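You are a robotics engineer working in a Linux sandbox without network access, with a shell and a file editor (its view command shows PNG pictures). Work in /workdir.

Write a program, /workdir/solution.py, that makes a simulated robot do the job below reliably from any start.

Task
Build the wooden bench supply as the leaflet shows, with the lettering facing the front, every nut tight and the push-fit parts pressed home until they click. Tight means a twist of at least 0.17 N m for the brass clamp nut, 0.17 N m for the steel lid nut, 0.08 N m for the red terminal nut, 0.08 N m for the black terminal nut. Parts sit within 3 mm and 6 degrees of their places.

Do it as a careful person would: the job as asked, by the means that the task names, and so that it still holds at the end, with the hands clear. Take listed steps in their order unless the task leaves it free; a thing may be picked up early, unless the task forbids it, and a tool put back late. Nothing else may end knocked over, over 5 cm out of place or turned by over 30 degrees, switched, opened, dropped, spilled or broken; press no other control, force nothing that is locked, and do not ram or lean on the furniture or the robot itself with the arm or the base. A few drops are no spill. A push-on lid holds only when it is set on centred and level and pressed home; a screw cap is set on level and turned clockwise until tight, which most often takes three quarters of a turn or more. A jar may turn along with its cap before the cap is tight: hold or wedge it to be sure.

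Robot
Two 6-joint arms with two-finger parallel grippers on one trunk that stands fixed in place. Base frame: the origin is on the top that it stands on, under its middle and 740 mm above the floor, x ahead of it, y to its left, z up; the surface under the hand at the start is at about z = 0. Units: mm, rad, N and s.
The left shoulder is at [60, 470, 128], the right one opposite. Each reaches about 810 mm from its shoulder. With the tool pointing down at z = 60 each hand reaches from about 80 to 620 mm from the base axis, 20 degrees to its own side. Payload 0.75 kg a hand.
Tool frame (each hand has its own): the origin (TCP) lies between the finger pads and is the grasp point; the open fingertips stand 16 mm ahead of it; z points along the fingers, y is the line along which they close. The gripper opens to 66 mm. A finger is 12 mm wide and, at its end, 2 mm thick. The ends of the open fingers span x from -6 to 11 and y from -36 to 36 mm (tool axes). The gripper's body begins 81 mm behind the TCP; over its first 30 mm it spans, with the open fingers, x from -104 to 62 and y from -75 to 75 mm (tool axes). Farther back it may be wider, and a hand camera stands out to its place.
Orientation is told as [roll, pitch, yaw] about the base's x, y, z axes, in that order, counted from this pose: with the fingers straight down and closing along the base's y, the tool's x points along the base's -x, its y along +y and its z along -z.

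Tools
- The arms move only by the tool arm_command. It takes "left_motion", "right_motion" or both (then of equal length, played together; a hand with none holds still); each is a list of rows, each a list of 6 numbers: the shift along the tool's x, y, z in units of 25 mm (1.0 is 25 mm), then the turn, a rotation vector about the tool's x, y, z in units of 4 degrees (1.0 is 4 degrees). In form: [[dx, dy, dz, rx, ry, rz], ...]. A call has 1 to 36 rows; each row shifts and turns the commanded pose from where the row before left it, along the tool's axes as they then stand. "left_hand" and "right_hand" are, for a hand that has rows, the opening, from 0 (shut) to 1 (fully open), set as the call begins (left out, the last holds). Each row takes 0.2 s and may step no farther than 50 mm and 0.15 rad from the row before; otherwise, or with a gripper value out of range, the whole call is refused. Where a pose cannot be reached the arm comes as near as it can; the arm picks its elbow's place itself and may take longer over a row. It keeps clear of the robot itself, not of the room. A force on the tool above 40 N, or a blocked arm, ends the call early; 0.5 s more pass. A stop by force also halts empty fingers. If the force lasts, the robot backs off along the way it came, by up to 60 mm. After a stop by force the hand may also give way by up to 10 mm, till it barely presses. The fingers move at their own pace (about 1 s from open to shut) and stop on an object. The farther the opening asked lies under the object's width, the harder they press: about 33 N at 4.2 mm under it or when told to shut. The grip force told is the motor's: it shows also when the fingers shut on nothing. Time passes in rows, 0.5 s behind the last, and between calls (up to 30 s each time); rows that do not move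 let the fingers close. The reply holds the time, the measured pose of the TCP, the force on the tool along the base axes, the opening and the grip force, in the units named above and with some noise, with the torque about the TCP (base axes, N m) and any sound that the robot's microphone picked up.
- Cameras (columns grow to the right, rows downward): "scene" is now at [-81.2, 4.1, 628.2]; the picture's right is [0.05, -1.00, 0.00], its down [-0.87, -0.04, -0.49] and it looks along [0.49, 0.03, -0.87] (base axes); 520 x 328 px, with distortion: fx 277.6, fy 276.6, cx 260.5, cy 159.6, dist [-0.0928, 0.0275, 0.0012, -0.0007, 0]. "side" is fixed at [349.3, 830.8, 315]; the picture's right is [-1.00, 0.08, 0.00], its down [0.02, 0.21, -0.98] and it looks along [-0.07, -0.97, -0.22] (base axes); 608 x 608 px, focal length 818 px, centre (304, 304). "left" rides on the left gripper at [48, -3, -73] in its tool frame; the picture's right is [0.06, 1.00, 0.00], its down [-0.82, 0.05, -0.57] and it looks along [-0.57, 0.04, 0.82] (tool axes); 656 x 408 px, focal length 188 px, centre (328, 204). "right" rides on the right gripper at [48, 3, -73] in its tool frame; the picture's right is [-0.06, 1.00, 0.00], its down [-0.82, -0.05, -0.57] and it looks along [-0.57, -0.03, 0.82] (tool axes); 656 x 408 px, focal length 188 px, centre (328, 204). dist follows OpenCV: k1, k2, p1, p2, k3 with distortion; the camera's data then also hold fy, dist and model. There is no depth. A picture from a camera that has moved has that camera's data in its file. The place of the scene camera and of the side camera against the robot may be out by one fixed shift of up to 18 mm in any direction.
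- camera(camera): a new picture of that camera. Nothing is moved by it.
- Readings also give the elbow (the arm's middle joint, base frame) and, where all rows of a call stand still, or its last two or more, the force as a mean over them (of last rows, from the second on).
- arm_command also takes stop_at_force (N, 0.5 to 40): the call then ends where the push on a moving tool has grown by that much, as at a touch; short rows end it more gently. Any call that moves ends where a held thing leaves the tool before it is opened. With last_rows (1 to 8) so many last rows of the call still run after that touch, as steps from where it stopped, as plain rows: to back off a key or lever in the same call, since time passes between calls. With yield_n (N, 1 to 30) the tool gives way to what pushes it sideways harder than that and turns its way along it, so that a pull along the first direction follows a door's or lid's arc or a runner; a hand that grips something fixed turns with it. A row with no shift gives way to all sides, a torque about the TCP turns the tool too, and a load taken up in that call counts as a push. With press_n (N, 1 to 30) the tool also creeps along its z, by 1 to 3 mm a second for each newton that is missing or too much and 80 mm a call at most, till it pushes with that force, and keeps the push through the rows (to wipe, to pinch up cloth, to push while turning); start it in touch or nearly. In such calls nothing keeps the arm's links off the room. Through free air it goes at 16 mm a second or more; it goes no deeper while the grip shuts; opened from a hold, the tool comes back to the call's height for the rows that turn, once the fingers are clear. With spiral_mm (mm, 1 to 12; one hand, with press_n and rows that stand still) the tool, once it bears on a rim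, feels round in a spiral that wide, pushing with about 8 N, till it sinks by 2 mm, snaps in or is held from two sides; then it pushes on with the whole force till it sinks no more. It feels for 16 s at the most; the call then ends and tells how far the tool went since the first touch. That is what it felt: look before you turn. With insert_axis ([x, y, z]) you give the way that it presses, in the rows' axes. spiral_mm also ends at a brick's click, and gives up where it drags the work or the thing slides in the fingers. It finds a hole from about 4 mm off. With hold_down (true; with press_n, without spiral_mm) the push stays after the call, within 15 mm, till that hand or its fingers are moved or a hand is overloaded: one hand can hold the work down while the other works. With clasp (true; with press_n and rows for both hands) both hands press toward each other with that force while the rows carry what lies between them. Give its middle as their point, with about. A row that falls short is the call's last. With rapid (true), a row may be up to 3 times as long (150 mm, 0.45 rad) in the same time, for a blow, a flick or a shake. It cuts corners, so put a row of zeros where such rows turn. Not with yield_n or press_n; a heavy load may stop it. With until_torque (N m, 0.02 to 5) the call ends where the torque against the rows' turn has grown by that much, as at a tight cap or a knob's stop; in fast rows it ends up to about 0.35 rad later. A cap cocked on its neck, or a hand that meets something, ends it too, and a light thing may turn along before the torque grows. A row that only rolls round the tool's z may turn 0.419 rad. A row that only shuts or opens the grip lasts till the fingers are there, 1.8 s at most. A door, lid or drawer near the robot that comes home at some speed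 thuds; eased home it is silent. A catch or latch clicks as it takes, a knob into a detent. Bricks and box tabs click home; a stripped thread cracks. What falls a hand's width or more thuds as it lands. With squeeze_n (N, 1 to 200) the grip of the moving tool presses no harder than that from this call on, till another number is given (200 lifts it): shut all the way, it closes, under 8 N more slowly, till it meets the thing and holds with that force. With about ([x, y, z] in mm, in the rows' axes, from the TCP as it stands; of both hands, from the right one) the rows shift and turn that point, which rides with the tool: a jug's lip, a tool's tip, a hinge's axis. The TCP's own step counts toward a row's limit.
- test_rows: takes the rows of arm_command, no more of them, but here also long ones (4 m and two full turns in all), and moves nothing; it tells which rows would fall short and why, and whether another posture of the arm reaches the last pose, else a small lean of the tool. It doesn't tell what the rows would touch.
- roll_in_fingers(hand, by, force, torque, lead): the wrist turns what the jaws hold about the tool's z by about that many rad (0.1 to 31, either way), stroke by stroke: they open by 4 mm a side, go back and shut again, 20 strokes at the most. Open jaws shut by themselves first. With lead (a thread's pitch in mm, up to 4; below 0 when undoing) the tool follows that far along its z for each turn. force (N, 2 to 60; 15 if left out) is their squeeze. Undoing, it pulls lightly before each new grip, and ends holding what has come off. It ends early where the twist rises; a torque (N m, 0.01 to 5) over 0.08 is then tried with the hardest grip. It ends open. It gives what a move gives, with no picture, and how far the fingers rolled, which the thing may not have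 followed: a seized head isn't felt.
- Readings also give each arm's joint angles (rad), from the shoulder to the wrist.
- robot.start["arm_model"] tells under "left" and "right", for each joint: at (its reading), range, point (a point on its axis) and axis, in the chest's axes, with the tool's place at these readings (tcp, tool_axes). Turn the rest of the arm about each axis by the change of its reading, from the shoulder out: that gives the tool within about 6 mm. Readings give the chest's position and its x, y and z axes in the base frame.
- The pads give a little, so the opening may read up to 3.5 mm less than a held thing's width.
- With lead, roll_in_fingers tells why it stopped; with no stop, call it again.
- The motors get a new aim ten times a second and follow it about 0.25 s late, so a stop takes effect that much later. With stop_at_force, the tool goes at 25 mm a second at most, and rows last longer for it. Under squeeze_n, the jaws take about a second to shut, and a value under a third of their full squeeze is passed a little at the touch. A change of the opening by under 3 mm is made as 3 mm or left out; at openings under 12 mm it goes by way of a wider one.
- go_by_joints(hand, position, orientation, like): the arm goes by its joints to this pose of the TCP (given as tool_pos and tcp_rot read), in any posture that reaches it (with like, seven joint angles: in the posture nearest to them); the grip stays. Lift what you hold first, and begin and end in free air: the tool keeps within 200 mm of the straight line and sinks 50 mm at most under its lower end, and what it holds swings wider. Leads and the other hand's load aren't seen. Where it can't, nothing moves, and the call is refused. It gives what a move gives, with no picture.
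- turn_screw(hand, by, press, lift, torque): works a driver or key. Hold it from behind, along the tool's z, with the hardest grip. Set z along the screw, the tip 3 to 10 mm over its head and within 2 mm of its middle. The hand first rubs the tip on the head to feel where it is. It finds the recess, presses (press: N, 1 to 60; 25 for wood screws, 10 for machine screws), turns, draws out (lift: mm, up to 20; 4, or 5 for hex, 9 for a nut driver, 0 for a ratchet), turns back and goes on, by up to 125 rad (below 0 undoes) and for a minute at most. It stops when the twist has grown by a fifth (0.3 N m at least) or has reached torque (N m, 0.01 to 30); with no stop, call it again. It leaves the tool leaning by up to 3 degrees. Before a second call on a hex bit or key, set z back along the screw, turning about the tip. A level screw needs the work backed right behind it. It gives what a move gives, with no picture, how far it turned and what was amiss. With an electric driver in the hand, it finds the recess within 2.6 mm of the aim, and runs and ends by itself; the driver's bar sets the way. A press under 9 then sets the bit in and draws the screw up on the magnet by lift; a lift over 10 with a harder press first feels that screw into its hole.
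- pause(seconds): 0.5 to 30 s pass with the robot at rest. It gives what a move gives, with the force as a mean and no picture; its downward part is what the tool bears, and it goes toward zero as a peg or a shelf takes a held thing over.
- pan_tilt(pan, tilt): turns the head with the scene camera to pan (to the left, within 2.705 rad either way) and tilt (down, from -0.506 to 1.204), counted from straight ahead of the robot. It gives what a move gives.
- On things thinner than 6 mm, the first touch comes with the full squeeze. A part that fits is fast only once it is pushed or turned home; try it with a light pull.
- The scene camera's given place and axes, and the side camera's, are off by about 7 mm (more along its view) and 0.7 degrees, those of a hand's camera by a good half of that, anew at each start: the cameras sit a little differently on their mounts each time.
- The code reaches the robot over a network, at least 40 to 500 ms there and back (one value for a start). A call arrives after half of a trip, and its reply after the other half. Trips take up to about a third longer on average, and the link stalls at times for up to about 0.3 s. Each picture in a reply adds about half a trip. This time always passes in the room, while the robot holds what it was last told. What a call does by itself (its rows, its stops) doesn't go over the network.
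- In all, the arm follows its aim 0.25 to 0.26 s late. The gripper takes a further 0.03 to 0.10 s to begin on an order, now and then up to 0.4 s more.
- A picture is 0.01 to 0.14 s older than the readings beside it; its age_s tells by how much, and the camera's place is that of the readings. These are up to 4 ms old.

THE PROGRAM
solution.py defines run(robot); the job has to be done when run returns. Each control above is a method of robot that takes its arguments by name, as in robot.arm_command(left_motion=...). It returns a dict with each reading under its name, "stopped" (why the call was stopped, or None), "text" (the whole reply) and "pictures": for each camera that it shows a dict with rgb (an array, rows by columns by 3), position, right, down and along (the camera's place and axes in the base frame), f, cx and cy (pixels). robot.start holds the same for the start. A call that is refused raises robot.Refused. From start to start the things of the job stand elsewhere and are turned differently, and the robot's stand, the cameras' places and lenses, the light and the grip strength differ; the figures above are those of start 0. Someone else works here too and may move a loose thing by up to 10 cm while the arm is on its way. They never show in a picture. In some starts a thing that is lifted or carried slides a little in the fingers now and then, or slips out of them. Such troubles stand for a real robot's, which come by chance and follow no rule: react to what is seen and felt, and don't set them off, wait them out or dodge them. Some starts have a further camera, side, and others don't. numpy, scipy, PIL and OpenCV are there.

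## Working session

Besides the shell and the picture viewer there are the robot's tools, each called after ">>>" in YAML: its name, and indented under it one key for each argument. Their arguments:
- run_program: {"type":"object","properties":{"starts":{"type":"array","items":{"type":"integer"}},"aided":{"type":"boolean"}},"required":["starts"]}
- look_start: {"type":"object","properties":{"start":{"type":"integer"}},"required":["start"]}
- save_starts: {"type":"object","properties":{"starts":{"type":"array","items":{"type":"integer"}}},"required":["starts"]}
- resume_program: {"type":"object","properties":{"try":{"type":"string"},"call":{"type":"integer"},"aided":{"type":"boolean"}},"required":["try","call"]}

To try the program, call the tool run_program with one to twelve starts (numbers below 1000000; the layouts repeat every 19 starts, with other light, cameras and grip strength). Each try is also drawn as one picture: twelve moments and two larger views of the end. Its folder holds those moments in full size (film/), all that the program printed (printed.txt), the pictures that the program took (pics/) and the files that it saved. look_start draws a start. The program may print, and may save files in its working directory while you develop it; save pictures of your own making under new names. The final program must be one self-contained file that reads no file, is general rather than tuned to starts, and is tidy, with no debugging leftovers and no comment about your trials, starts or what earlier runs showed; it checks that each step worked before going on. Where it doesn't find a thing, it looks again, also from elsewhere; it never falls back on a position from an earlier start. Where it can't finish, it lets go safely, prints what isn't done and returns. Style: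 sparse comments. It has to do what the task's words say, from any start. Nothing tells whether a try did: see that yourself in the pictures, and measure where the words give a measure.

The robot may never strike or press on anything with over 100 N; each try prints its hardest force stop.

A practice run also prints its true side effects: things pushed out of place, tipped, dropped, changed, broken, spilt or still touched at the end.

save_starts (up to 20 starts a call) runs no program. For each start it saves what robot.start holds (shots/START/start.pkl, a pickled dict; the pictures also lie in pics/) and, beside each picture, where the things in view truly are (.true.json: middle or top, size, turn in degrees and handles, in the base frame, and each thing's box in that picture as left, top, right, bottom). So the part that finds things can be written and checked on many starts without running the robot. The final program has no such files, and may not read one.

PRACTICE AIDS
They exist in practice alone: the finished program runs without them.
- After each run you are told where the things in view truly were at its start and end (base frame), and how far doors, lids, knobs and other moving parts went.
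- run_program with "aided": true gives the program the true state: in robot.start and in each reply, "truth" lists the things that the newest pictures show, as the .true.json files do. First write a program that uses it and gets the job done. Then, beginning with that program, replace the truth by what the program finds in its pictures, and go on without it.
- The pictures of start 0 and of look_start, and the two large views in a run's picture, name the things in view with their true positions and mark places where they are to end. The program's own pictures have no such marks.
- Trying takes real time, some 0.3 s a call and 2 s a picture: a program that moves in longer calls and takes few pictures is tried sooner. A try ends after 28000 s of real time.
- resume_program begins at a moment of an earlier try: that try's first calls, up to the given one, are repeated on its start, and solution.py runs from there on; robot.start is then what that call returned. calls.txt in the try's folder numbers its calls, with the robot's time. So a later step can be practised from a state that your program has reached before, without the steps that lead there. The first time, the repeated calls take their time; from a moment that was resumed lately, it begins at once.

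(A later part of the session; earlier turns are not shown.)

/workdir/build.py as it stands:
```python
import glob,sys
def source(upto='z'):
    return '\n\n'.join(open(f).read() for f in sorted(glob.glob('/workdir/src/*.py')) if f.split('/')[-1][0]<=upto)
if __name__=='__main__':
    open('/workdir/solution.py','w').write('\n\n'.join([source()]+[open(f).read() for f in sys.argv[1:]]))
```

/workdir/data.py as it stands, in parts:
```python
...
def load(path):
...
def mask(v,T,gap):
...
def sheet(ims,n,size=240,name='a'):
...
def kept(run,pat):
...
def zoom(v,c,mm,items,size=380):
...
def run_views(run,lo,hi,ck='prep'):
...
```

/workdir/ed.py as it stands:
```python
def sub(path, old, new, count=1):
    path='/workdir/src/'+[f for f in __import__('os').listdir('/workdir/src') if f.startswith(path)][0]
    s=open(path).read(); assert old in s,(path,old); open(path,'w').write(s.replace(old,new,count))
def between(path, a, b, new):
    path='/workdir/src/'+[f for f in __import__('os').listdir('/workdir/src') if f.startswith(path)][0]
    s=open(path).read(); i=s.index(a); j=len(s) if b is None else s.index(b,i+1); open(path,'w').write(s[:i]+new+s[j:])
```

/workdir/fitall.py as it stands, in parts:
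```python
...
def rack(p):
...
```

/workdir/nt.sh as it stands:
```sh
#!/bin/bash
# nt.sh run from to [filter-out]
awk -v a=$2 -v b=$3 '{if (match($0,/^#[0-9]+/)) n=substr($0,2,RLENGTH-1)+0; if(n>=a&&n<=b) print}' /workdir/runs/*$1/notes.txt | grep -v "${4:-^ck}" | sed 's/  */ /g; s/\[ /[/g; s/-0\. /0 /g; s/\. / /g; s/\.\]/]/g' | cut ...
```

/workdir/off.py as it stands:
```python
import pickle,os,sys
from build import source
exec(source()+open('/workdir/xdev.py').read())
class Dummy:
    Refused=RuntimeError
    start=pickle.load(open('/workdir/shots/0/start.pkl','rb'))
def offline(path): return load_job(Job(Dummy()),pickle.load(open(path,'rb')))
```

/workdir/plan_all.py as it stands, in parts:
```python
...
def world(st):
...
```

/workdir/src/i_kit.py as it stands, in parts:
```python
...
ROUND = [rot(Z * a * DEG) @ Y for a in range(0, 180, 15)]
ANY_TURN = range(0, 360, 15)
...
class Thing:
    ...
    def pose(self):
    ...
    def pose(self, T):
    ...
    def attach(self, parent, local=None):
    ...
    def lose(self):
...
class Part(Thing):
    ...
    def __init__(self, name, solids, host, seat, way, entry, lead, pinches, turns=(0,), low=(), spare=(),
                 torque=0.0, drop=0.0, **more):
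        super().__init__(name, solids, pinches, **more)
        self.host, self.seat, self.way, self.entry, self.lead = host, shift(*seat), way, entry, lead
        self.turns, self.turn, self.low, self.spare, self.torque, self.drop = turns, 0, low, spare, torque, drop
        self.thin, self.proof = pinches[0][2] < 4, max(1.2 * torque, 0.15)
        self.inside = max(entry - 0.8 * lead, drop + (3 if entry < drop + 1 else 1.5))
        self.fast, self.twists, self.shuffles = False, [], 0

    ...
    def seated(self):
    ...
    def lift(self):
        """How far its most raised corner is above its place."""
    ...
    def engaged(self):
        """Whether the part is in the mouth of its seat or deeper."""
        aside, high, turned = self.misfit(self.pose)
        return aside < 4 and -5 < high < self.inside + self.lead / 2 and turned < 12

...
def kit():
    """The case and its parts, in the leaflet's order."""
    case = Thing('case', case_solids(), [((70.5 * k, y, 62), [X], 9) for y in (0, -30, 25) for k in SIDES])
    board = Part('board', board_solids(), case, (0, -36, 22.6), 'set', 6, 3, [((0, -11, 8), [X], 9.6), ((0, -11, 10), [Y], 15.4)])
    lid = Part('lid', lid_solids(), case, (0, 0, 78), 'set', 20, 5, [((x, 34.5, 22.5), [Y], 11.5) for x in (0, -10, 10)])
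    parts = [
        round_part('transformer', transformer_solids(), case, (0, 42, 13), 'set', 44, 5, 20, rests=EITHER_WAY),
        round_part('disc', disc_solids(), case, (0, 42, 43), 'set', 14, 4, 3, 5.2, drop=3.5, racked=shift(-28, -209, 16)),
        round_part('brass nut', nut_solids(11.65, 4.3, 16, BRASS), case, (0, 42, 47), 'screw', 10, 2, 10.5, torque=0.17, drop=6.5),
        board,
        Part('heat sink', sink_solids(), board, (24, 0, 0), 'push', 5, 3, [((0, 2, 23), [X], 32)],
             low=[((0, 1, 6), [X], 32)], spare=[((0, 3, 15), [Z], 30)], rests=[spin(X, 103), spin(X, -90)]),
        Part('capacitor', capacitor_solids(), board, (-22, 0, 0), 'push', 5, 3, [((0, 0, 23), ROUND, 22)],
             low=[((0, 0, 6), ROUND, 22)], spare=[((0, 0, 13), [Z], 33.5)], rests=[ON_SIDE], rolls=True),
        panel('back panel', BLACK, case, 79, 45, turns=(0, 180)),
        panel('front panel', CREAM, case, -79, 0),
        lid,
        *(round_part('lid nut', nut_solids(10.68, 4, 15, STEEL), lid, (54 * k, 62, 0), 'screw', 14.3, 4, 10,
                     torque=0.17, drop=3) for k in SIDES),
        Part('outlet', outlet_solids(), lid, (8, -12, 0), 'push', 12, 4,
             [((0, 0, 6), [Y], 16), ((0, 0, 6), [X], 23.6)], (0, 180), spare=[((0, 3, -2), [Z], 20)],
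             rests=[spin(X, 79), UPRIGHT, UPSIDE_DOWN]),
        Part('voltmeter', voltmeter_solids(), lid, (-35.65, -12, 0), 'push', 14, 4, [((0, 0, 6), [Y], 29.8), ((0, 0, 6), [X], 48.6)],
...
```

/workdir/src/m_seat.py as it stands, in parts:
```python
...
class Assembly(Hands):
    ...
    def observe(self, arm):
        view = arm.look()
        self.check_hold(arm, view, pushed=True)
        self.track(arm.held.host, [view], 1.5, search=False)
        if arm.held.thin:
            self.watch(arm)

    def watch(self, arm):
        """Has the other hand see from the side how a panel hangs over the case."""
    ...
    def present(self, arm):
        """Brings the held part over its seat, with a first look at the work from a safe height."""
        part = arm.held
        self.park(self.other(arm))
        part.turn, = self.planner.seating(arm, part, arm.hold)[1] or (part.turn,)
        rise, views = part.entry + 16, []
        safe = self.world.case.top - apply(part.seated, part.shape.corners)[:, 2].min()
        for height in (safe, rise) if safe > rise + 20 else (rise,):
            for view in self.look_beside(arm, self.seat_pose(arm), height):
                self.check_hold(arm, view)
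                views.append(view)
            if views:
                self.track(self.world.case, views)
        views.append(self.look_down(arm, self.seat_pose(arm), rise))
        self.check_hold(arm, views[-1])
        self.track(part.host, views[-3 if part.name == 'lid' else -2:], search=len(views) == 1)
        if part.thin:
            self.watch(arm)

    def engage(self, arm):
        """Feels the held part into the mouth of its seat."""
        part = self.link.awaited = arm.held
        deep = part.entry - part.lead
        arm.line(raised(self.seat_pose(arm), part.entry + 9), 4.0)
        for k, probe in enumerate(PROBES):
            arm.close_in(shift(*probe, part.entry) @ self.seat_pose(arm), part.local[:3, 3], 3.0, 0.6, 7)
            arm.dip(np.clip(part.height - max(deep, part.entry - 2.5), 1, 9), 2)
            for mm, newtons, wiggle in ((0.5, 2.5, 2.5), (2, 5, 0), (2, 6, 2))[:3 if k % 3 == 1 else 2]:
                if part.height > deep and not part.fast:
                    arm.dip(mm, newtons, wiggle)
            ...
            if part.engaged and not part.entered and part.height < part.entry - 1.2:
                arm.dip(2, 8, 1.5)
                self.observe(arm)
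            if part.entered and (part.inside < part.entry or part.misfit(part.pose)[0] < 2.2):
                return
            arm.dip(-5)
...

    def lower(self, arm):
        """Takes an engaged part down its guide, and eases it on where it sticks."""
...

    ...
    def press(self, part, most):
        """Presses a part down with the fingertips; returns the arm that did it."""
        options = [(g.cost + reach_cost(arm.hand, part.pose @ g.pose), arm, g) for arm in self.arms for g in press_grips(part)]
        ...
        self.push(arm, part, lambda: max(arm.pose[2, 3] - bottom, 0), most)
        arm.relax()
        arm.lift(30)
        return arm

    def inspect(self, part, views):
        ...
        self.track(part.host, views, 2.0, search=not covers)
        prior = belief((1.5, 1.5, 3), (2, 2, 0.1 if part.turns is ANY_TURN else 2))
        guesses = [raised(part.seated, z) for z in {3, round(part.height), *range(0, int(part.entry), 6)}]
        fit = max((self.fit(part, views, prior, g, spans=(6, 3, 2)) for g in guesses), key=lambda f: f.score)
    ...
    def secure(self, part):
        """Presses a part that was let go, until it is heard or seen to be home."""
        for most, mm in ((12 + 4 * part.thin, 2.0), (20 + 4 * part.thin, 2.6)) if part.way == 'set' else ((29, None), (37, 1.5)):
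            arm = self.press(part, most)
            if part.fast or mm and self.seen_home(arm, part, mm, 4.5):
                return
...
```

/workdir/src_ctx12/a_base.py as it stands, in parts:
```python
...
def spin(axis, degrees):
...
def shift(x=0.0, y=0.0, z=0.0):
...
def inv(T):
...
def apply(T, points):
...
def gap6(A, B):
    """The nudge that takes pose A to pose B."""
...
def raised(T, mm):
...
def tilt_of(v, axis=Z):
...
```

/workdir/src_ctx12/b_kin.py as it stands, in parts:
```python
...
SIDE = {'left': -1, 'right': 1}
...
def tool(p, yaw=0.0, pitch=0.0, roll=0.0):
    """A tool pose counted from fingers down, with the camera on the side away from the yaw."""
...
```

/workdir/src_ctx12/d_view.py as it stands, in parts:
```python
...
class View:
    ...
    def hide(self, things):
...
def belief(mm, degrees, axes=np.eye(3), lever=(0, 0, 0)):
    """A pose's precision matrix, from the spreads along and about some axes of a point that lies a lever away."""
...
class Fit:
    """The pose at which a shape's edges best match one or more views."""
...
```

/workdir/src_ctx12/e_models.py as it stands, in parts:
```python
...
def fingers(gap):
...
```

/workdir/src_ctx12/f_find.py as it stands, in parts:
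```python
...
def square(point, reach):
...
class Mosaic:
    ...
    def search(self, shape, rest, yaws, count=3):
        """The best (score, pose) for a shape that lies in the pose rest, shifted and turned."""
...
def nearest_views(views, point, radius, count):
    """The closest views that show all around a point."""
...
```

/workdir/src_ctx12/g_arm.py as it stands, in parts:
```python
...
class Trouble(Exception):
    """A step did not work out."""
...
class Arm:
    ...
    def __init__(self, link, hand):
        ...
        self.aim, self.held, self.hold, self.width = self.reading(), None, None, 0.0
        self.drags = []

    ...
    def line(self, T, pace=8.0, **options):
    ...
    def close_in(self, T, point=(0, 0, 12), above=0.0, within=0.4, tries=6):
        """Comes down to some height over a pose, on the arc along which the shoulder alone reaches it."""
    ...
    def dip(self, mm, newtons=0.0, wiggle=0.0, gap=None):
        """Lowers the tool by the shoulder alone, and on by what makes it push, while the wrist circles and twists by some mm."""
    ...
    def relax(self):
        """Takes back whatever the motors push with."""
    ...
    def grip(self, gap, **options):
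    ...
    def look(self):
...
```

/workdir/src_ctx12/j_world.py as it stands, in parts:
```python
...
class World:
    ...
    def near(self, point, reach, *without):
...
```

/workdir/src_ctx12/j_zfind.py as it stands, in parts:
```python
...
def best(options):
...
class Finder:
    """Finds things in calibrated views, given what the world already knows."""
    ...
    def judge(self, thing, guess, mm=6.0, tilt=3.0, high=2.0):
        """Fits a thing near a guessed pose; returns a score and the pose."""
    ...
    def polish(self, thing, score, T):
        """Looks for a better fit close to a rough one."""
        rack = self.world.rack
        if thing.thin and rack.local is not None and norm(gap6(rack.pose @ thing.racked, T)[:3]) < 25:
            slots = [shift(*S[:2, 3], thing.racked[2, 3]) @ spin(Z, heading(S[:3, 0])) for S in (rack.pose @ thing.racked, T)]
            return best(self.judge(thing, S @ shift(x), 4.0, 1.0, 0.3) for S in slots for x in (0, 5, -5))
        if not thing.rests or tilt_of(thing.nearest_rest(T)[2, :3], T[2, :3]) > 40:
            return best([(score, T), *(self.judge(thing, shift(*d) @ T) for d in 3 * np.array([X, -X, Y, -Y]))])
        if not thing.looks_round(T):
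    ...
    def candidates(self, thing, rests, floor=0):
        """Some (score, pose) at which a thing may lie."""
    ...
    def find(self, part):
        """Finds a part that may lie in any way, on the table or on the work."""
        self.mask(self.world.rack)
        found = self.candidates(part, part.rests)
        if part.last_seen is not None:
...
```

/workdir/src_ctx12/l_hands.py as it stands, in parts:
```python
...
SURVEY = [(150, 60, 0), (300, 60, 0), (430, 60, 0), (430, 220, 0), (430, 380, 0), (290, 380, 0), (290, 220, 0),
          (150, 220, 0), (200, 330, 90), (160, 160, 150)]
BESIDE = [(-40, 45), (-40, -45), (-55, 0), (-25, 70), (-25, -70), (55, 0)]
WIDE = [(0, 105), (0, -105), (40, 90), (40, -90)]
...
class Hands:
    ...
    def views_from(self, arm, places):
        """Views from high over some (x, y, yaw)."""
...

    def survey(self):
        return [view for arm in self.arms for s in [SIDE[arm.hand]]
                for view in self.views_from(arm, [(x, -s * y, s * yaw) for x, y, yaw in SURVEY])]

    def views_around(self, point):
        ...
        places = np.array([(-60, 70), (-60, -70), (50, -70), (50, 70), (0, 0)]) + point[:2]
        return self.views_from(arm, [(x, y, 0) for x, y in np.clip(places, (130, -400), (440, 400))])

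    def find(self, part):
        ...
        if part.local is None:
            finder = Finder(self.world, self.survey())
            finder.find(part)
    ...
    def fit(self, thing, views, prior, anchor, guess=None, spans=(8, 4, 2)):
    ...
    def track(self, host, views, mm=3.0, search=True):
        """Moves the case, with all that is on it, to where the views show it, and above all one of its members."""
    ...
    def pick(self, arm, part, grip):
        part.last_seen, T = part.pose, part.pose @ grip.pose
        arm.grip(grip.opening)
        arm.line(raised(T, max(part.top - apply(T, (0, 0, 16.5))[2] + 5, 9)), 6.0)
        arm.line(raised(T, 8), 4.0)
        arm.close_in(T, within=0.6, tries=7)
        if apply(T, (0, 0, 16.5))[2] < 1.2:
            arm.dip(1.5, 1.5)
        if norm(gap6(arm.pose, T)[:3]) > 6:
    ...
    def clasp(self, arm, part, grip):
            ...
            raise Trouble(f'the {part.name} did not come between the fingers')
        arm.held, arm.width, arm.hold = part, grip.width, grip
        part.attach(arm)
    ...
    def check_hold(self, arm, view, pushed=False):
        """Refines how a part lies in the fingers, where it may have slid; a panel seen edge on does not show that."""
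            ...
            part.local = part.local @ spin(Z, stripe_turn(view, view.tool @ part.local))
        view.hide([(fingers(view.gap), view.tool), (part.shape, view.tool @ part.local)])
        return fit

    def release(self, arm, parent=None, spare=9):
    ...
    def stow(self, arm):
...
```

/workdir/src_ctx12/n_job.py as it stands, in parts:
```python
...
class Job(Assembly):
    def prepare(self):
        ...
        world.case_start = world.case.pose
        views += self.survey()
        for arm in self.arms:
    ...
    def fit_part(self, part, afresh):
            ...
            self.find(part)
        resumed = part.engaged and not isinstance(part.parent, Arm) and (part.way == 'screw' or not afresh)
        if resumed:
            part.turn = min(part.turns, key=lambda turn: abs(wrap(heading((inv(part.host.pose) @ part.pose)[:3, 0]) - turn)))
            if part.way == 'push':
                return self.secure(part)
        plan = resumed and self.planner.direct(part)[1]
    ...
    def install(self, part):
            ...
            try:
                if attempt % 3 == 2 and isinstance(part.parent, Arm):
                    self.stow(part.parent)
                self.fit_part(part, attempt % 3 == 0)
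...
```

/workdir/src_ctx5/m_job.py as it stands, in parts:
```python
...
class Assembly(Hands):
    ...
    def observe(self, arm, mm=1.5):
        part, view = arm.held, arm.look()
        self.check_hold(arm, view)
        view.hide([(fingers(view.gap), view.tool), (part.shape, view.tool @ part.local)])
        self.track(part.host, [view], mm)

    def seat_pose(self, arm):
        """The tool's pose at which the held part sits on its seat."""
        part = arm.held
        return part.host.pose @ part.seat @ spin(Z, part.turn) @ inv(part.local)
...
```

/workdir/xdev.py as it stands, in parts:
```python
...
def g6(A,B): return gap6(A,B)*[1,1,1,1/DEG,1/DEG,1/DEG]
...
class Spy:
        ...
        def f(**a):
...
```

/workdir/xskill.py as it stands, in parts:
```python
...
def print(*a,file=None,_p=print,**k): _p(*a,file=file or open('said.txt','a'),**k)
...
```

```bash
cd /workdir; ./nt.sh 040_start125 100 166 "^ck\|track\|close_in" | cut -c1-90 | head -44; ./nt.sh 040_start125 573 830 "^ck\|track\|dip\|hold" | cut -c1-90 | head -44
```

```text
#103 measure transformer True 0.49 [-0.4 -0.3 -0.3 -0.2 0 0 ]
#115 hold 0.25 [0 -0.1 0 0 0 -0.1] 56.4
#115 fetch transformer left True lean 7 [0.5 -0.1 0.2 0 0.4 -0.1]
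#117 hold 0.12 [0 0 0 0 0 -0] 56.4
#119 hold 0.27 [0.1 0 0 0 0 0 ] 56.4
#119 presented [2.8 -0.9 55 0.5 0.2 0.2] true 3 1 55 yaw - tilt 1
#128 dip 4.6 2 [-0.2 0.1 42.5] [-2 4 -2] 
#129 dip 0.5 2.5 2.5 [-0.3 -0.2 39.9] [-2 10 -5] 
#130 dip 2.0 5 0 [-0.1 -1.1 35.2] [0 -2 -1] 
#131 hold 0.24 [0.1 0 0 0 0.1 0 ] 56.4
 seen [-0.2 -0.7 35.3 0.1 -0.2 -0.2] true 1 -1 35 yaw - tilt 0
 ! case moved [-1 3 1] by call 135
#135 dip 6.0 5 1.2 [-3.6 3.6 2.1] [-3 9 -3] 
#136 dip 2.1 2 0 [-2.8 3.1 0.3] [1 -5 4] 
#137 hold 0.16 [0 0 0 0 -0.1 0 ] 56.4
 seen [-3.3 2.5 1.3 0.9 0.3 -1.4] true 1 0 -0 yaw - tilt 0
#137 lower done
#137 TROUBLE the transformer stood beside its place
#141 hold 0.13 [0 0 0 0 -0.1 0 ] 56.4
#143 hold 0.26 [-0.1 0 0.1 0 -0.4 0 ] 56.4
#143 presented [-1.8 -3.1 59.7 -0.4 -0.6 0.1] true 6 -2 57 yaw - tilt 1
#149 dip 4.4 2 [-3.2 1.2 37.9] [-2 5 -2] 
#150 hold 0.23 [-0.1 0 0 0 -0.2 0 ] 56.4
 seen [-2.1 1 36.8 -0.2 1 0 ] true 1 0 35 yaw - tilt 1
#154 dip 6.0 5 1.2 [2.3 -0.3 18.1] [2 -1 13] 
#155 hold 0.23 [1.5 -0.1 -0.8 0.2 3.6 -0.1] 56.4
 seen [1 0.8 18.5 2.4 2.4 0.2] true 4 2 17 yaw - tilt 4
#157 dip 6.0 8 2 [2.2 -0.4 17.8] [-1 4 13] 
#158 dip 6.0 11 2 [1.2 -0.9 8.9] [2 -6 15] 
#160 dip 6.0 5 1.2 [1.1 -1.4 8 ] [0 3 11] 
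#161 hold 0.11 [-0.3 0.3 -1.6 -0.3 8.2 0.1] 55.5
 seen [1.2 -0.8 9.5 6.3 5.7 0.4] true 4 0 16 yaw - tilt 5
 ! case moved [0 2 1] by call 163
#163 dip 6.0 8 2 [-2 2.2 -6.9] [1 -1 6] 
#164 hold 0.16 [0.4 -0.3 -8.6 0 -2 0.1] 55.2
 seen [-4 3.3 1.5 -0.1 -0.7 -1.2] true -1 -1 -0 yaw - tilt 0
#164 lower done
#164 TROUBLE the transformer stood beside its place
 ! case moved [-1 3 1] by call 166
#573 put_down done
#573 TROUBLE no grip was found for the capacitor
#588 find done
#593 measure capacitor True 0.56 [-1.4 0.8 0.1 5.6 1.8 0.1]
#604 fetch capacitor right True lean 11 [0.6 0.4 1.1 0.4 0.3 -0.2]
#619 hand_over done
#625 presented [0 -1.8 22.7 0.1 -0.5 0 ] true -2 -2 22 yaw 0 tilt 0
#630 close_in(4) [0.5 0.7 7 0 -0.1 -0.1]
 seen [3 0.2 4 0.2 -0.7 1.7] true 2 -1 4 yaw 1 tilt 0
#640 close_in(5) [0.4 -0.3 7.3 -0.3 0.1 0 ]
 seen [4.1 0.5 3.3 -0.1 -0.2 0.1] true 3 -1 4 yaw 0 tilt 0
#652 close_in(6) [0.8 1.6 7 -0.1 -0.1 0.1]
 seen [2.5 2.7 3.6 0.2 -0.3 1 ] true 2 1 4 yaw 1 tilt 0
 seen [4.3 3.1 3.6 0.3 -0.2 1.2] true 3 2 5 yaw 1 tilt 2
#664 close_in(5) [-0.1 0.4 7.9 -0.3 -0.6 -0.5]
 seen [-1.4 -0.6 4 -0.8 0.7 -0.1] true -3 -2 5 yaw 0 tilt 3
#673 close_in(4) [-0.7 0 7.3 -0.1 -0.4 -0.2]
 seen [-1.7 -2.8 3.7 0 -0.1 0.9] true -1 -4 4 yaw 0 tilt 0
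 seen [-1.7 -3.1 3.6 -0.1 -0.2 -0.1] true -1 -4 4 yaw 0 tilt 0
#687 close_in(6) [0.8 -1.5 7.9 0.2 -0.7 0.2]
 seen [0.1 -0.9 3.6 0.3 -0.1 1.3] true -1 -2 4 yaw 1 tilt 0
 seen [-0.1 -0.9 3.7 0.4 0.1 0.4] true 0 -3 4 yaw 1 tilt 0
#700 close_in(6) [0.7 -0.9 6.9 0.2 -0.1 0 ]
 seen [4.5 -0.9 3.3 -0.4 -0.6 -0.4] true 5 -2 4 yaw 0 tilt 0
#709 close_in(4) [1.6 -0.3 8.4 -0.2 -0.1 0 ]
 seen [5.9 -1.5 3.5 -0.4 -0.3 0.5] true 6 -3 5 yaw 1 tilt 2
#718 close_in(3) [0.6 -0.5 8.4 -0.4 -0.3 0.1]
 seen [-1.7 -0.9 4 -0.7 0.8 1 ] true -2 -3 5 yaw 0 tilt 3
#725 close_in(2) [2 2.5 8.7 0 -0.7 0.1]
 seen [3.1 0.2 3.4 0.2 -0.2 -1.3] true 2 -1 5 yaw -1 tilt 1
 seen [2.7 0 3.1 0 0.1 -1.4] true 2 -1 4 yaw -1 tilt 0
#739 close_in(7) [-0.5 2.9 7.5 0.3 -0.2 0.2]
 seen [-1.5 2.6 3.8 0 0.6 0.3] true -2 2 4 yaw 0 tilt 0
#749 close_in(4) [-1.9 1.4 7.6 -0.4 -0.4 -0.2]
#759 close_in(6) [-2.3 -0.6 8.6 0.1 -0.6 0.1]
 seen [-4 -2.1 3.8 0.1 0.1 0.9] true -3 -3 4 yaw 0 tilt 0
#770 close_in(6) [-1.4 -1.6 7.1 0.3 0.2 0.1]
 seen [-1.2 -1.9 3.7 0.2 0.5 -1.1] true -1 -3 4 yaw -1 tilt 1
#780 close_in(3) [0.3 -2.3 7.4 0.1 -0.2 -0.4]
 seen [0.8 -2.7 3.4 -0.2 0 -0.2] true 1 -4 4 yaw 0 tilt 0
 seen [1.1 -3.3 3.8 -0.1 -0.3 0.9] true 2 -4 4 yaw 0 tilt 0
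#791 close_in(4) [1.5 -1.9 8.1 0.2 -0.3 0.1]
 seen [2.1 -2.4 3.5 -0.1 0.2 0 ] true 2 -3 4 yaw -1 tilt 1
 seen [1.8 -2.5 3.3 -0.2 0.3 -0.1] true 2 -3 4 yaw -1 tilt 0
```

```bash
cd /workdir; ./nt.sh 040_start125 625 712 "^ck\|track\|hold" | cut -c1-70 | head -44; python3 rc.py 040_start125 629 634 | cut -c1-200; cat rc.py
```

```text
#625 presented [0 -1.8 22.7 0.1 -0.5 0 ] true -2 -2 22 yaw 0 tilt 0
#630 close_in(4) [0.5 0.7 7 0 -0.1 -0.1]
#631 dip 4.5 2 [1.9 0.6 5.3] [0 6 3] 
#632 dip 0.5 2.5 2.5 [3.6 -0.9 5.2] [-1 -1 5] 
#633 dip 2.0 5 0 [3.5 -0.8 5.2] [-1 6 9] 
 seen [3 0.2 4 0.2 -0.7 1.7] true 2 -1 4 yaw 1 tilt 0
#635 dip -5.0 [2.1 0.5 4.8] [2 -10 0] 
#640 close_in(5) [0.4 -0.3 7.3 -0.3 0.1 0 ]
#641 dip 4.8 2 [2.8 0.8 4 ] [-1 8 7] 
#642 dip 0.5 2.5 2.5 [3.8 0.7 3.6] [-1 4 8] 
#643 dip 2.0 5 0 [3.9 0.6 3.6] [-1 7 10] 
#644 dip 2.0 6 2 [3.8 0.4 3.3] [-2 6 14] 
 seen [4.1 0.5 3.3 -0.1 -0.2 0.1] true 3 -1 4 yaw 0 tilt 0
#646 dip -5.0 [3.9 1.1 3.2] [2 -10 -1] 
#652 close_in(6) [0.8 1.6 7 -0.1 -0.1 0.1]
#653 dip 4.5 2 [2.1 2.4 3.4] [0 3 7] 
#654 dip 0.5 2.5 2.5 [3 2.6 3.3] [0 -4 9] 
#655 dip 2.0 5 0 [3 2.6 3.3] [1 -2 14] 
 seen [2.5 2.7 3.6 0.2 -0.3 1 ] true 2 1 4 yaw 1 tilt 0
#657 dip 2.0 8 1.5 [4.3 3.1 3.6] [1 -2 16] 
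 seen [4.3 3.1 3.6 0.3 -0.2 1.2] true 3 2 5 yaw 1 tilt 2
#659 dip -5.0 [2.5 2.8 3.6] [1 -5 0] 
#664 close_in(5) [-0.1 0.4 7.9 -0.3 -0.6 -0.5]
#665 dip 5.4 2 [-1.7 0.2 3.4] [2 0 6] 
#666 dip 0.5 2.5 2.5 [-2.2 -0.5 3.6] [-1 6 2] 
#667 dip 2.0 5 0 [-2.2 -0.7 3.6] [-1 9 9] 
 seen [-1.4 -0.6 4 -0.8 0.7 -0.1] true -3 -2 5 yaw 0 tilt 3
#669 dip -5.0 [-0.2 -0.5 6.9] [2 -11 1] 
#673 close_in(4) [-0.7 0 7.3 -0.1 -0.4 -0.2]
#674 dip 4.8 2 [-0.9 -0.4 3.8] [0 4 3] 
#675 dip 0.5 2.5 2.5 [-0.6 -1.9 3.7] [0 4 6] 
#676 dip 2.0 5 0 [-0.6 -1.9 3.6] [0 7 10] 
#677 dip 2.0 6 2 [-0.8 -2.9 3.5] [-2 8 9] 
 seen [-1.7 -2.8 3.7 0 -0.1 0.9] true -1 -4 4 yaw 0 tilt 0
#679 dip 2.0 8 1.5 [-1.6 -3 3.5] [0 3 13] 
 seen [-1.7 -3.1 3.6 -0.1 -0.2 -0.1] true -1 -4 4 yaw 0 tilt 0
#681 dip -5.0 [-5.5 -1.6 3.8] [2 -4 -1] 
#687 close_in(6) [0.8 -1.5 7.9 0.2 -0.7 0.2]
#688 dip 5.4 2 [-0.5 -1.2 3.5] [-2 8 4] 
#689 dip 0.5 2.5 2.5 [-0.6 -0.9 3.4] [1 -7 12] 
#690 dip 2.0 5 0 [-0.7 -0.9 3.4] [0 4 10] 
 seen [0.1 -0.9 3.6 0.3 -0.1 1.3] true -1 -2 4 yaw 1 tilt 0
#692 dip 2.0 8 1.5 [0.7 -1.2 3.6] [-1 6 12] 
 seen [-0.1 -0.9 3.7 0.4 0.1 0.4] true 0 -3 4 yaw 1 tilt 0
629 l {'motion': 2} [146. -68.  66.] q6 0.79 gap 20.1 33.0 [-0. -3.  0.] 0.01 
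630 l {'motion': 2} [148. -69.  67.] q6 0.79 gap 20.1 32.6 [-0.  0.  1.] 0.08 
631 l {'motion': 5} [149. -70.  65.] q6 0.79 gap 20.1 33.4 [0. 6. 3.] -0.03 
632 l {'motion': 25} [148. -72.  65.] q6 0.79 gap 20.1 33.2 [-1. -1.  5.] 0.02 
633 l {'motion': 6} [148. -72.  65.] q6 0.79 gap 20.1 33.3 [-1.  6.  9.] 0.0 
import pickle,sys,glob,numpy as np
np.set_printoptions(precision=2,suppress=True,linewidth=200)
def recs(run):
    f=open(glob.glob(f'/workdir/runs/*{run}/rec.pkl')[0],'rb')
    while True:
        try: yield pickle.load(f)
        except Exception: return
if __name__=='__main__':
  for n,k,a,r in recs(sys.argv[1]):
    if int(sys.argv[2])<=n<=int(sys.argv[3]):
        h='left' if 'left_motion' in a else 'right'
        print(n,h[0],{x.replace(h+'_',''):(len(y) if x.endswith('motion') else round(y,2)) for x,y in a.items()},np.round(r[h+'_tool_pos']),'q6 %.2f'%r[h+'_joint angles'][-1],'gap',r[h+'_finger_gap'],r[h+'_grip_force'],np.round(r[h+'_ft_force']),r[h+'_wrist_torque'][2],(r['stopped'] or '')[:50])
```

```bash
cd /workdir; cat > t.py <<'E'
from data import *
ims=[]
for n in (206,214,232):
    d=kept('040_start126','%04d_hold'%n)[0];v=d['views'][0];p=d['part'];L=d['before'];prior=belief((1.5,.25,2),(.6,2.5,.6),v.tool,apply(v.tool,(0,0,12))-(v.tool@L)[:3,3]);others=d['W'].near((v.tool@L)[:3,3],100)
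    F=[Fit(p.shape,[v],v.tool@shift(x,0,12+z)@spin(Y,a)@shift(z=-12)@L,prior,others) for a in(0,22,-22,34,-34) for x,z in((0,0),(0,3),(3,2),(-3,2))]
    print(n,[(round(f.score,2),int(f.count)) for f in F]);f=max(F,key=lambda f:f.score);print(gap6(L,inv(v.tool)@f.pose)*[1,1,1,57,57,57])
    ims+=[zoom(v,apply(v.tool,(0,0,12)),45,[(p.shape,f.pose)],400)]
sheet(ims,3,400)
E
python3 t.py 2>&1 | sed 's/np.float64//g' | tail -8
```

```text
206 [((0.63), 127), ((0.62), 127), ((0.62), 128), ((0.63), 128), ((0.43), 131), ((0.3), 131), ((0.27), 132), ((0.15), 126), ((0.49), 129), ((0.48), 129), ((0.28), 114), ((0.44), 127), ((0.11), 120), ((0.11), 127), ((0.18), 133), ((0.09), 119), ((0.28), 102), ((0.28), 98), ((0.23), 104), ((0.26), 99)]
[ 0.16 -0.07 -0.36  0.15  0.09 -0.03]
214 [((0.07), 130), ((0.1), 128), ((0.1), 123), ((0.08), 125), ((0.09), 125), ((0.1), 126), ((0.08), 134), ((0.31), 120), ((0.09), 101), ((0.1), 102), ((0.06), 104), ((0.09), 104), ((0.26), 118), ((0.19), 118), ((0.06), 127), ((0.29), 117), ((0.09), 102), ((0.08), 83), ((0.06), 92), ((0.08), 88)]
[-4.58 -0.17  2.21 -0.56 26.45  0.16]
232 [((0.07), 127), ((0.09), 126), ((0.09), 129), ((0.07), 125), ((0.08), 125), ((0.08), 126), ((0.06), 137), ((0.19), 120), ((0.07), 100), ((0.08), 99), ((0.07), 100), ((0.07), 103), ((0.19), 119), ((0.1), 114), ((0.08), 126), ((0.24), 118), ((0.07), 98), ((0.08), 75), ((0.07), 84), ((0.08), 78)]
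[-3.13 -0.07 -0.47 -0.47 29.22  0.1 ]
```

View /workdir/v/a.png

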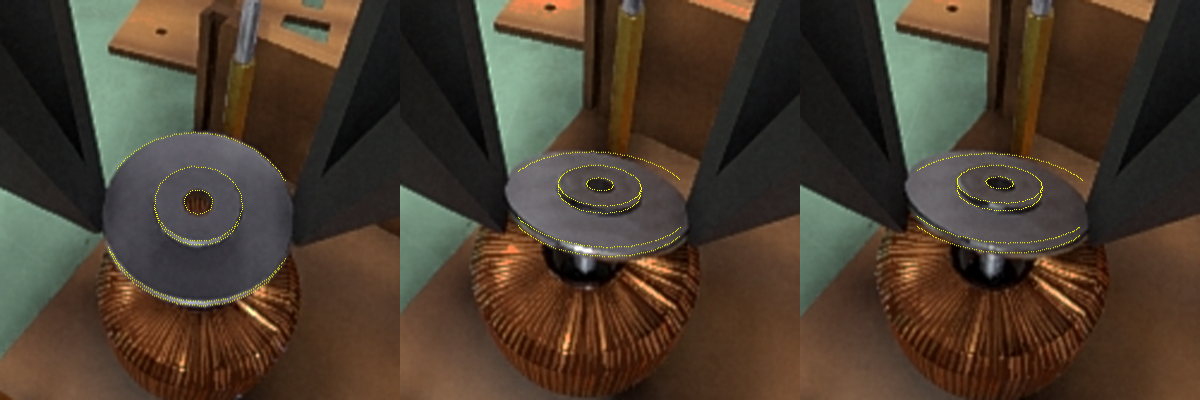

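```bash
cd /workdir; python3 - <<'E'
import re,glob,collections
out=[];n=0
for d in sorted(glob.glob('runs/03[68]*')+glob.glob('runs/040*')):
    top=0;name='';last=[];g0=0
    for l in open(d+'/notes.txt'):
        m=re.search(r'measure (.*?) (True|False)',l)
        if m: name=m.group(1);top=0
        m=re.search(r'^(#\d+) +hold (\S+) \[.*\] (\S+)',l)
        if m: last.append((m.group(1),float(m.group(2)),float(m.group(3))))
        if 'presented' in l and last: top=max(x[1] for x in last[-3:]);g0=last[-1][2];last=[]
        if ' seen ' in l and last:
            n+=1
            if last[0][1]<.4*top: out.append((d[5:],name[:9],last[0][0],last[0][1],top,round(g0-last[0][2],1),re.sub(' +',' ',l)[-27:].strip()))
            last=[]
print(n)
for o in out: print(*o)
E
```

```text
574
036_start81 transform #130 0.17 0.44 0.0 true 0 -1 38 yaw - tilt 1
036_start83 lid nut #874 0.07 0.31 0.7 true -108 0 0 yaw - tilt 0
038_start114 outlet #882 0.26 0.69 0.0 true -1 -0 3 yaw 0 tilt 0
038_start114 switch #976 0.23 0.62 0.0 true -4 -2 8 yaw 0 tilt 34
038_start118 outlet #1123 0.26 0.66 0.0 ] true 1 -0 8 yaw 0 tilt 1
038_start122 heat sink #422 0.11 0.32 0.0 true -0 -0 5 yaw 0 tilt 4
038_start122 heat sink #430 0.11 0.32 0.0 true 1 -0 1 yaw -1 tilt 2
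040_start126 disc #214 0.07 0.7 2.0 true 7 2 11 yaw - tilt 27
040_start126 disc #224 0.08 0.7 2.0 true 12 4 9 yaw - tilt 28
040_start126 disc #232 0.07 0.7 2.0 true 7 4 11 yaw - tilt 28
040_start126 disc #234 0.07 0.7 2.3 true 12 4 9 yaw - tilt 27
040_start126 disc #244 0.07 0.7 2.3 true 6 2 12 yaw - tilt 28
040_start126 disc #246 0.07 0.7 2.5 true 9 2 10 yaw - tilt 28
040_start126 disc #254 0.06 0.7 2.5 true 9 -3 10 yaw - tilt 28
040_start126 disc #266 0.06 0.7 2.5 true 7 -0 11 yaw - tilt 29
040_start131 heat sink #997 0.15 0.39 -0.3 -256 111 8 yaw 150 tilt 41
040_start136 red nut #1481 0.19 0.55 0.2 0.5 1.7 5.6 0.1 0.3 -0. ]
040_start138 transform #125 0.19 0.48 0.0 true 1 -1 34 yaw - tilt 1
040_start138 transform #130 0.18 0.48 0.0 true 3 -0 17 yaw - tilt 0
```

```bash
cd /workdir; cat > t.py <<'E'
from ed import *
sub('i_kit',"return aside < 4 and -5 < high","return aside < (4 if high > self.entry - 15 else 7) and -5 < high")
sub('i_kit',"3, 5.2, drop=3.5, racked=shift(-28, -209, 16)),","3, 5.2, drop=3.5,\n                   spare=[((0, 0, 7.2), ROUND, 19)], racked=shift(-28, -209, 16)),")
sub('i_kit',"self.fast, self.twists, self.shuffles = False, [], 0","self.fast, self.slid, self.twists, self.shuffles = False, False, [], 0")
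sub('g_arm',"self.drags = []","self.drags, self.clarity = [], 0.0")
sub('l_hands',"arm.held, arm.width, arm.hold = part, grip.width, grip","arm.held, arm.width, arm.hold, arm.clarity = part, grip.width, grip, 0.0")
sub('l_hands',"        view.hide([(fingers(view.gap), view.tool), (part.shape, view.tool @ part.local)])\n","        view.hide([(fingers(view.gap), view.tool), (part.shape, view.tool @ part.local)])\n        arm.clarity = max(arm.clarity, fit.score * (view.arm is arm))\n")
sub('l_hands',"""        arm.grip(grip.opening)
        arm.line(raised(T, max(part.top - apply(T, (0, 0, 16.5))[2] + 5, 9)), 6.0)
        arm.line(raised(T, 8), 4.0)
        arm.close_in(T, within=0.6, tries=7)
        if apply(T, (0, 0, 16.5))[2] < 1.2:
""","""        tips = apply(T, (0, 0, 16.5))[2]
        arm.grip(grip.opening)
        arm.line(raised(T, max(part.top - tips + 5, 9)), 6.0)
        arm.line(raised(T, 8), 4.0)
        arm.close_in(T, within=0.6, tries=7)
        if not 1.2 < tips < part.top - 2:
""")
sub('l_hands',"BESIDE = [","FAR = [(550, 380, 0), (550, 260, 0), (520, 140, 0)]\nBESIDE = [")
sub('l_hands',"""    def survey(self):
        return [view for arm in self.arms for s in [SIDE[arm.hand]]
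                for view in self.views_from(arm, [(x, -s * y, s * yaw) for x, y, yaw in SURVEY])]""","""    def survey(self, places):
        return [view for arm in self.arms for s in [SIDE[arm.hand]]
                for view in self.views_from(arm, [(x, -s * y, s * yaw) for x, y, yaw in places])]""")
sub('l_hands',"(130, -400), (440, 400))])","(130, -400), (560, 400))])")
sub('l_hands',"Finder(self.world, self.survey())","Finder(self.world, self.survey(SURVEY + FAR))")
sub('n_job',"views += self.survey()","views += self.survey(SURVEY)")
sub('m_seat',"""        view = arm.look()
        self.check_hold(arm, view, pushed=True)
        self.track(arm.held.host, [view], 1.5, search=False)
        if arm.held.thin:
            self.watch(arm)
""","""        part, view = arm.held, arm.look()
        part.slid = self.check_hold(arm, view, pushed=True).score < 0.25 * arm.clarity and not part.entered
        if part.slid:
            raise Trouble(f'the {part.name} has slid in the fingers')
        self.track(part.host, [view], 1.5, search=False)
        if part.thin:
            self.watch(arm)
""")
sub('m_seat',"""                arm.dip(2, 8, 1.5)
                self.observe(arm)
""","""                self.coax(arm)
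""")
sub('m_seat',"""    def lower(self, arm):""","""    def coax(self, arm):
        """Helps on a part that is almost in; a panel with one end in its groove is eased toward that end."""
        part = arm.held
        if part.thin:
            rising = np.sign((inv(part.seated) @ part.pose)[2, 0]) * part.seated[:3, 0]
            arm.line(shift(*-3 * rising) @ arm.pose, free=False)
            arm.dip(1.5, 2, 2.5)
        else:
            arm.dip(2, 8, 1.5)
        self.observe(arm)

    def lower(self, arm):""")
sub('m_seat','''"""Presses a part down with the fingertips; returns the arm that did it."""''','''"""Presses a part down with the fingertips; returns the arm that did it and how high it felt the part to be."""''')
sub('m_seat',"""        arm.relax()
        arm.lift(30)
        return arm
""","""        felt = arm.pose[2, 3] - bottom
        arm.relax()
        arm.lift(30)
        return arm, felt
""")
sub('m_seat',"""            arm = self.press(part, most)
            if part.fast or mm and""","""            arm, felt = self.press(part, most)
            if part.fast or part.thin and abs(felt) < 2.2 or mm and""")
sub('m_seat',"""        prior = belief((1.5, 1.5, 3), (2, 2, 0.1 if part.turns is ANY_TURN else 2))
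""","""        prior = belief((1.5, 1.5, 3), (0.2 if part.thin else 2, 2, 0.1 if part.turns is ANY_TURN else 2), part.seated)
""")
sub('n_job',"""        resumed = part.engaged and not isinstance(part.parent, Arm) and (part.way == 'screw' or not afresh)
""","""        wedged = part.thin and part.height < part.drop + 2
        resumed = part.engaged and not isinstance(part.parent, Arm) and (part.way == 'screw' or wedged or not afresh)
""")
sub('n_job',"""            if part.way == 'push':
                return self.secure(part)""","""            if part.way == 'push' or wedged:
                return self.secure(part)""")
sub('n_job',"""                if attempt % 3 == 2 and isinstance(part.parent, Arm):
                    self.stow(part.parent)""","""                if (attempt % 3 == 2 or part.slid) and isinstance(part.parent, Arm):
                    self.stow(part.parent)
                part.slid = False""")
sub('j_zfind',"""        self.mask(self.world.rack)
        found = self.candidates(part, part.rests)""","""        rack = self.world.rack
        self.mask(rack)
        if part.racked is not None and rack.local is not None:
            guesses = [shift(*d) @ rack.pose for d in 10 * np.array([0 * X, X, -X, Y, -Y])]
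            rack.pose = best(self.judge(rack, T, 10.0, 0.5, 0.5) for T in guesses)[1]
        found = self.candidates(part, part.rests)""")
E
python3 t.py; grep -n "def belief" -A10 src/d_view.py; cat > t.py <<'E'
from data import *
import off,time
j,V=run_views('040_start125',926,979,'held6');W=j.world;print(len(V))
p=W.part('back panel');p.attach(None,p.last_seen);p.lose();R=W.rack.pose;t0=time.time()
pt=apply(p.last_seen,p.shape.middle);off.Finder(W,V[:5],square(pt,190)).find(p);print(off.g6(R,W.rack.pose),p.local is not None and (p.middle,tilt_of(p.pose[:3,2])),time.time()-t0)
print([l.strip()[:130] for l in open('runs/040_start125/printed.txt') if 'panel' in l][-2:])
d=pickle.load(open(glob.glob('runs/040_start125/k/0925*')[0],'rb'));print([(t['centre'],t['yaw'],t['tilt']) for t in d['truth'] if 'panel' in t['name']])
E
python3 t.py
```

```text
166:def belief(mm, degrees, axes=np.eye(3), lever=(0, 0, 0)):
167-    """A pose's precision matrix, from the spreads along and about some axes of a point that lies a lever away."""
168-    A = np.kron(np.eye(2), axes[:3, :3])
169-    A[3:, :3] = np.cross(np.eye(3), lever) @ axes[:3, :3]
170-    return A @ np.diag(1 / np.r_[np.broadcast_to(mm, 3), np.broadcast_to(degrees, 3) * DEG] ** 2.0) @ A.T
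171-
172-
173-class Fit:
174-    """The pose at which a shape's edges best match one or more views."""
175-
176-    def __init__(self, shape, views, guess, prior, others=(), spans=(6, 3, 2), anchor=None, spacing=2.5):
25
[0. 0. 0. 0. 0. 0.] False 0.427462100982666
['#1214 back panel Trouble', '#1623 front panel Trouble']
[([372.0, 144.0, 36.0], -90.0, 5), ([417.0, 146.0, 36.0], -90.0, 5), ([348.0, 296.0, 12.0], 148.0, 0)]  File "/workdir/t.py", line 46
    sub('m_seat',"""    def lower(self, arm):""","""    def coax(self, arm):
                                                 ^^^^^^^^^^^^^^^^^^^^^^^^^^^
SyntaxError: invalid syntax. Perhaps you forgot a comma?
```

```bash
cd /workdir; cat > t2.py <<'E'
from ed import *
sub('i_kit',"return aside < 4 and -5 < high","return aside < (4 if high > self.entry - 15 else 7) and -5 < high")
sub('i_kit',"3, 5.2, drop=3.5, racked=shift(-28, -209, 16)),","3, 5.2, drop=3.5,\n                   spare=[((0, 0, 7.2), ROUND, 19)], racked=shift(-28, -209, 16)),")
sub('i_kit',"self.fast, self.twists, self.shuffles = False, [], 0","self.fast, self.slid, self.twists, self.shuffles = False, False, [], 0")
sub('g_arm',"self.drags = []","self.drags, self.clarity = [], 0.0")
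sub('l_hands',"arm.held, arm.width, arm.hold = part, grip.width, grip","arm.held, arm.width, arm.hold, arm.clarity = part, grip.width, grip, 0.0")
sub('l_hands',"        view.hide([(fingers(view.gap), view.tool), (part.shape, view.tool @ part.local)])\n","        view.hide([(fingers(view.gap), view.tool), (part.shape, view.tool @ part.local)])\n        arm.clarity = max(arm.clarity, fit.score * (view.arm is arm))\n")
sub('l_hands',"""        arm.grip(grip.opening)
        arm.line(raised(T, max(part.top - apply(T, (0, 0, 16.5))[2] + 5, 9)), 6.0)
        arm.line(raised(T, 8), 4.0)
        arm.close_in(T, within=0.6, tries=7)
        if apply(T, (0, 0, 16.5))[2] < 1.2:
""","""        tips = apply(T, (0, 0, 16.5))[2]
        arm.grip(grip.opening)
        arm.line(raised(T, max(part.top - tips + 5, 9)), 6.0)
        arm.line(raised(T, 8), 4.0)
        arm.close_in(T, within=0.6, tries=7)
        if not 1.2 < tips < part.top - 2:
""")
sub('l_hands',"BESIDE = [","FAR = [(550, 380, 0), (550, 260, 0), (520, 140, 0)]\nBESIDE = [")
sub('l_hands',"""    def survey(self):
        return [view for arm in self.arms for s in [SIDE[arm.hand]]
                for view in self.views_from(arm, [(x, -s * y, s * yaw) for x, y, yaw in SURVEY])]""","""    def survey(self, places):
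        return [view for arm in self.arms for s in [SIDE[arm.hand]]
                for view in self.views_from(arm, [(x, -s * y, s * yaw) for x, y, yaw in places])]""")
sub('l_hands',"(130, -400), (440, 400))])","(130, -400), (560, 400))])")
sub('l_hands',"Finder(self.world, self.survey())","Finder(self.world, self.survey(SURVEY + FAR))")
sub('n_job',"views += self.survey()","views += self.survey(SURVEY)")
sub('m_seat',"""        view = arm.look()
        self.check_hold(arm, view, pushed=True)
        self.track(arm.held.host, [view], 1.5, search=False)
        if arm.held.thin:
            self.watch(arm)
""","""        part, view = arm.held, arm.look()
        part.slid = self.check_hold(arm, view, pushed=True).score < 0.25 * arm.clarity and not part.entered
        if part.slid:
            raise Trouble(f'the {part.name} has slid in the fingers')
        self.track(part.host, [view], 1.5, search=False)
        if part.thin:
            self.watch(arm)
""")
sub('m_seat',"""                arm.dip(2, 8, 1.5)
                self.observe(arm)
""","""                self.coax(arm)
""")
sub('m_seat',"    def lower(self, arm):",'''    def coax(self, arm):
        """Helps on a part that is almost in; a panel with one end in its groove is eased toward that end."""
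        part = arm.held
        if part.thin:
            rising = np.sign((inv(part.seated) @ part.pose)[2, 0]) * part.seated[:3, 0]
            arm.line(shift(*-3 * rising) @ arm.pose, free=False)
            arm.dip(1.5, 2, 2.5)
        else:
            arm.dip(2, 8, 1.5)
        self.observe(arm)

    def lower(self, arm):''')
sub('m_seat','''"""Presses a part down with the fingertips; returns the arm that did it."""''','''"""Presses a part down with the fingertips; returns the arm that did it and how high it felt the part to be."""''')
sub('m_seat',"""        arm.relax()
        arm.lift(30)
        return arm
""","""        felt = arm.pose[2, 3] - bottom
        arm.relax()
        arm.lift(30)
        return arm, felt
""")
sub('m_seat',"""            arm = self.press(part, most)
            if part.fast or mm and""","""            arm, felt = self.press(part, most)
            if part.fast or part.thin and abs(felt) < 2.2 or mm and""")
sub('m_seat',"""        prior = belief((1.5, 1.5, 3), (2, 2, 0.1 if part.turns is ANY_TURN else 2))
""","""        prior = belief((1.5, 1.5, 3), (0.2 if part.thin else 2, 2, 0.1 if part.turns is ANY_TURN else 2), part.seated)
""")
sub('n_job',"""        resumed = part.engaged and not isinstance(part.parent, Arm) and (part.way == 'screw' or not afresh)
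""","""        wedged = part.thin and part.height < part.drop + 2
        resumed = part.engaged and not isinstance(part.parent, Arm) and (part.way == 'screw' or wedged or not afresh)
""")
sub('n_job',"""            if part.way == 'push':
                return self.secure(part)""","""            if part.way == 'push' or wedged:
                return self.secure(part)""")
sub('n_job',"""                if attempt % 3 == 2 and isinstance(part.parent, Arm):
                    self.stow(part.parent)""","""                if (attempt % 3 == 2 or part.slid) and isinstance(part.parent, Arm):
                    self.stow(part.parent)
                part.slid = False""")
sub('j_zfind',"""        self.mask(self.world.rack)
        found = self.candidates(part, part.rests)""","""        rack = self.world.rack
        self.mask(rack)
        if part.racked is not None and rack.local is not None:
            guesses = [shift(*d) @ rack.pose for d in 10 * np.array([0 * X, X, -X, Y, -Y])]
            rack.pose = best(self.judge(rack, T, 10.0, 0.5, 0.5) for T in guesses)[1]
        found = self.candidates(part, part.rests)""")
E
python3 t2.py; python3 t.py; python3 - <<'E'
import pickle,glob
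for n in (103,829,911):
    d=pickle.load(open(glob.glob('/workdir/runs/040_start125/k/%04d*'%n)[0],'rb'));print(n,[(t['centre'],t['yaw'],t['tilt']) for t in d['truth'] if ' panel' in t['name'] and 'volt' not in t['name']])
E
python3 pic.py 040_start125:923 040_start125:934
```

```text
25
[ 8.9  1.3 -0.  -0.1  0.  -0.3] False 0.48743486404418945
['#1214 back panel Trouble', '#1623 front panel Trouble']
[([372.0, 144.0, 36.0], -90.0, 5), ([417.0, 146.0, 36.0], -90.0, 5), ([348.0, 296.0, 12.0], 148.0, 0)]
103 [([383.0, 143.0, 36.0], -90.0, 0), ([428.0, 143.0, 36.0], -90.0, 0)]
829 [([383.0, 143.0, 36.0], -90.0, 0), ([428.0, 143.0, 36.0], -90.0, 0)]
911 [([382.0, 144.0, 36.0], -90.0, 0), ([427.0, 142.0, 62.0], -90.0, 4)]
040_start125 923 ics/987_left.png 541 541
040_start125 934 ics/998_left.png 541 541
```

View /workdir/v/a.png

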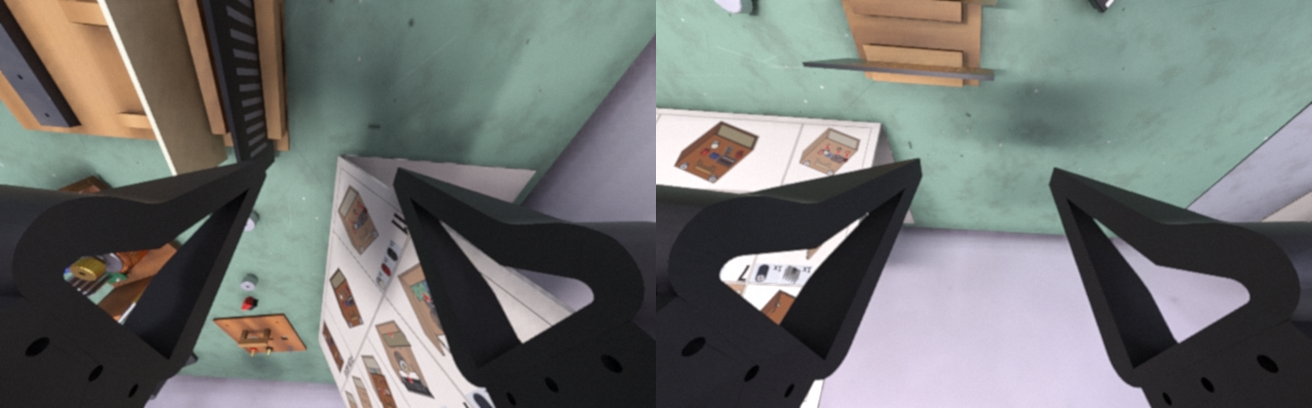

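```bash
cd /workdir; cat > t.py <<'E'
from data import *
import off,time
j,V=run_views('040_start125',926,979,'held6');W=j.world
p=W.part('back panel');f=W.part('front panel');R=W.rack.pose;print(R[:3,3],p.last_seen[:3,3],f.pose[:3,3])
pt=apply(R,(0,20,20));U=nearest_views(V,pt,60,4)
sheet([zoom(v,pt,110,[(W.rack.shape,R),(p.shape,p.last_seen),(f.shape,f.pose)],330) for v in U],4,330)
E
python3 t.py
```

```text
[385.7 148.3  -0.7] [430.7 149.    4.6] [386.2 148.7   6.2]
```

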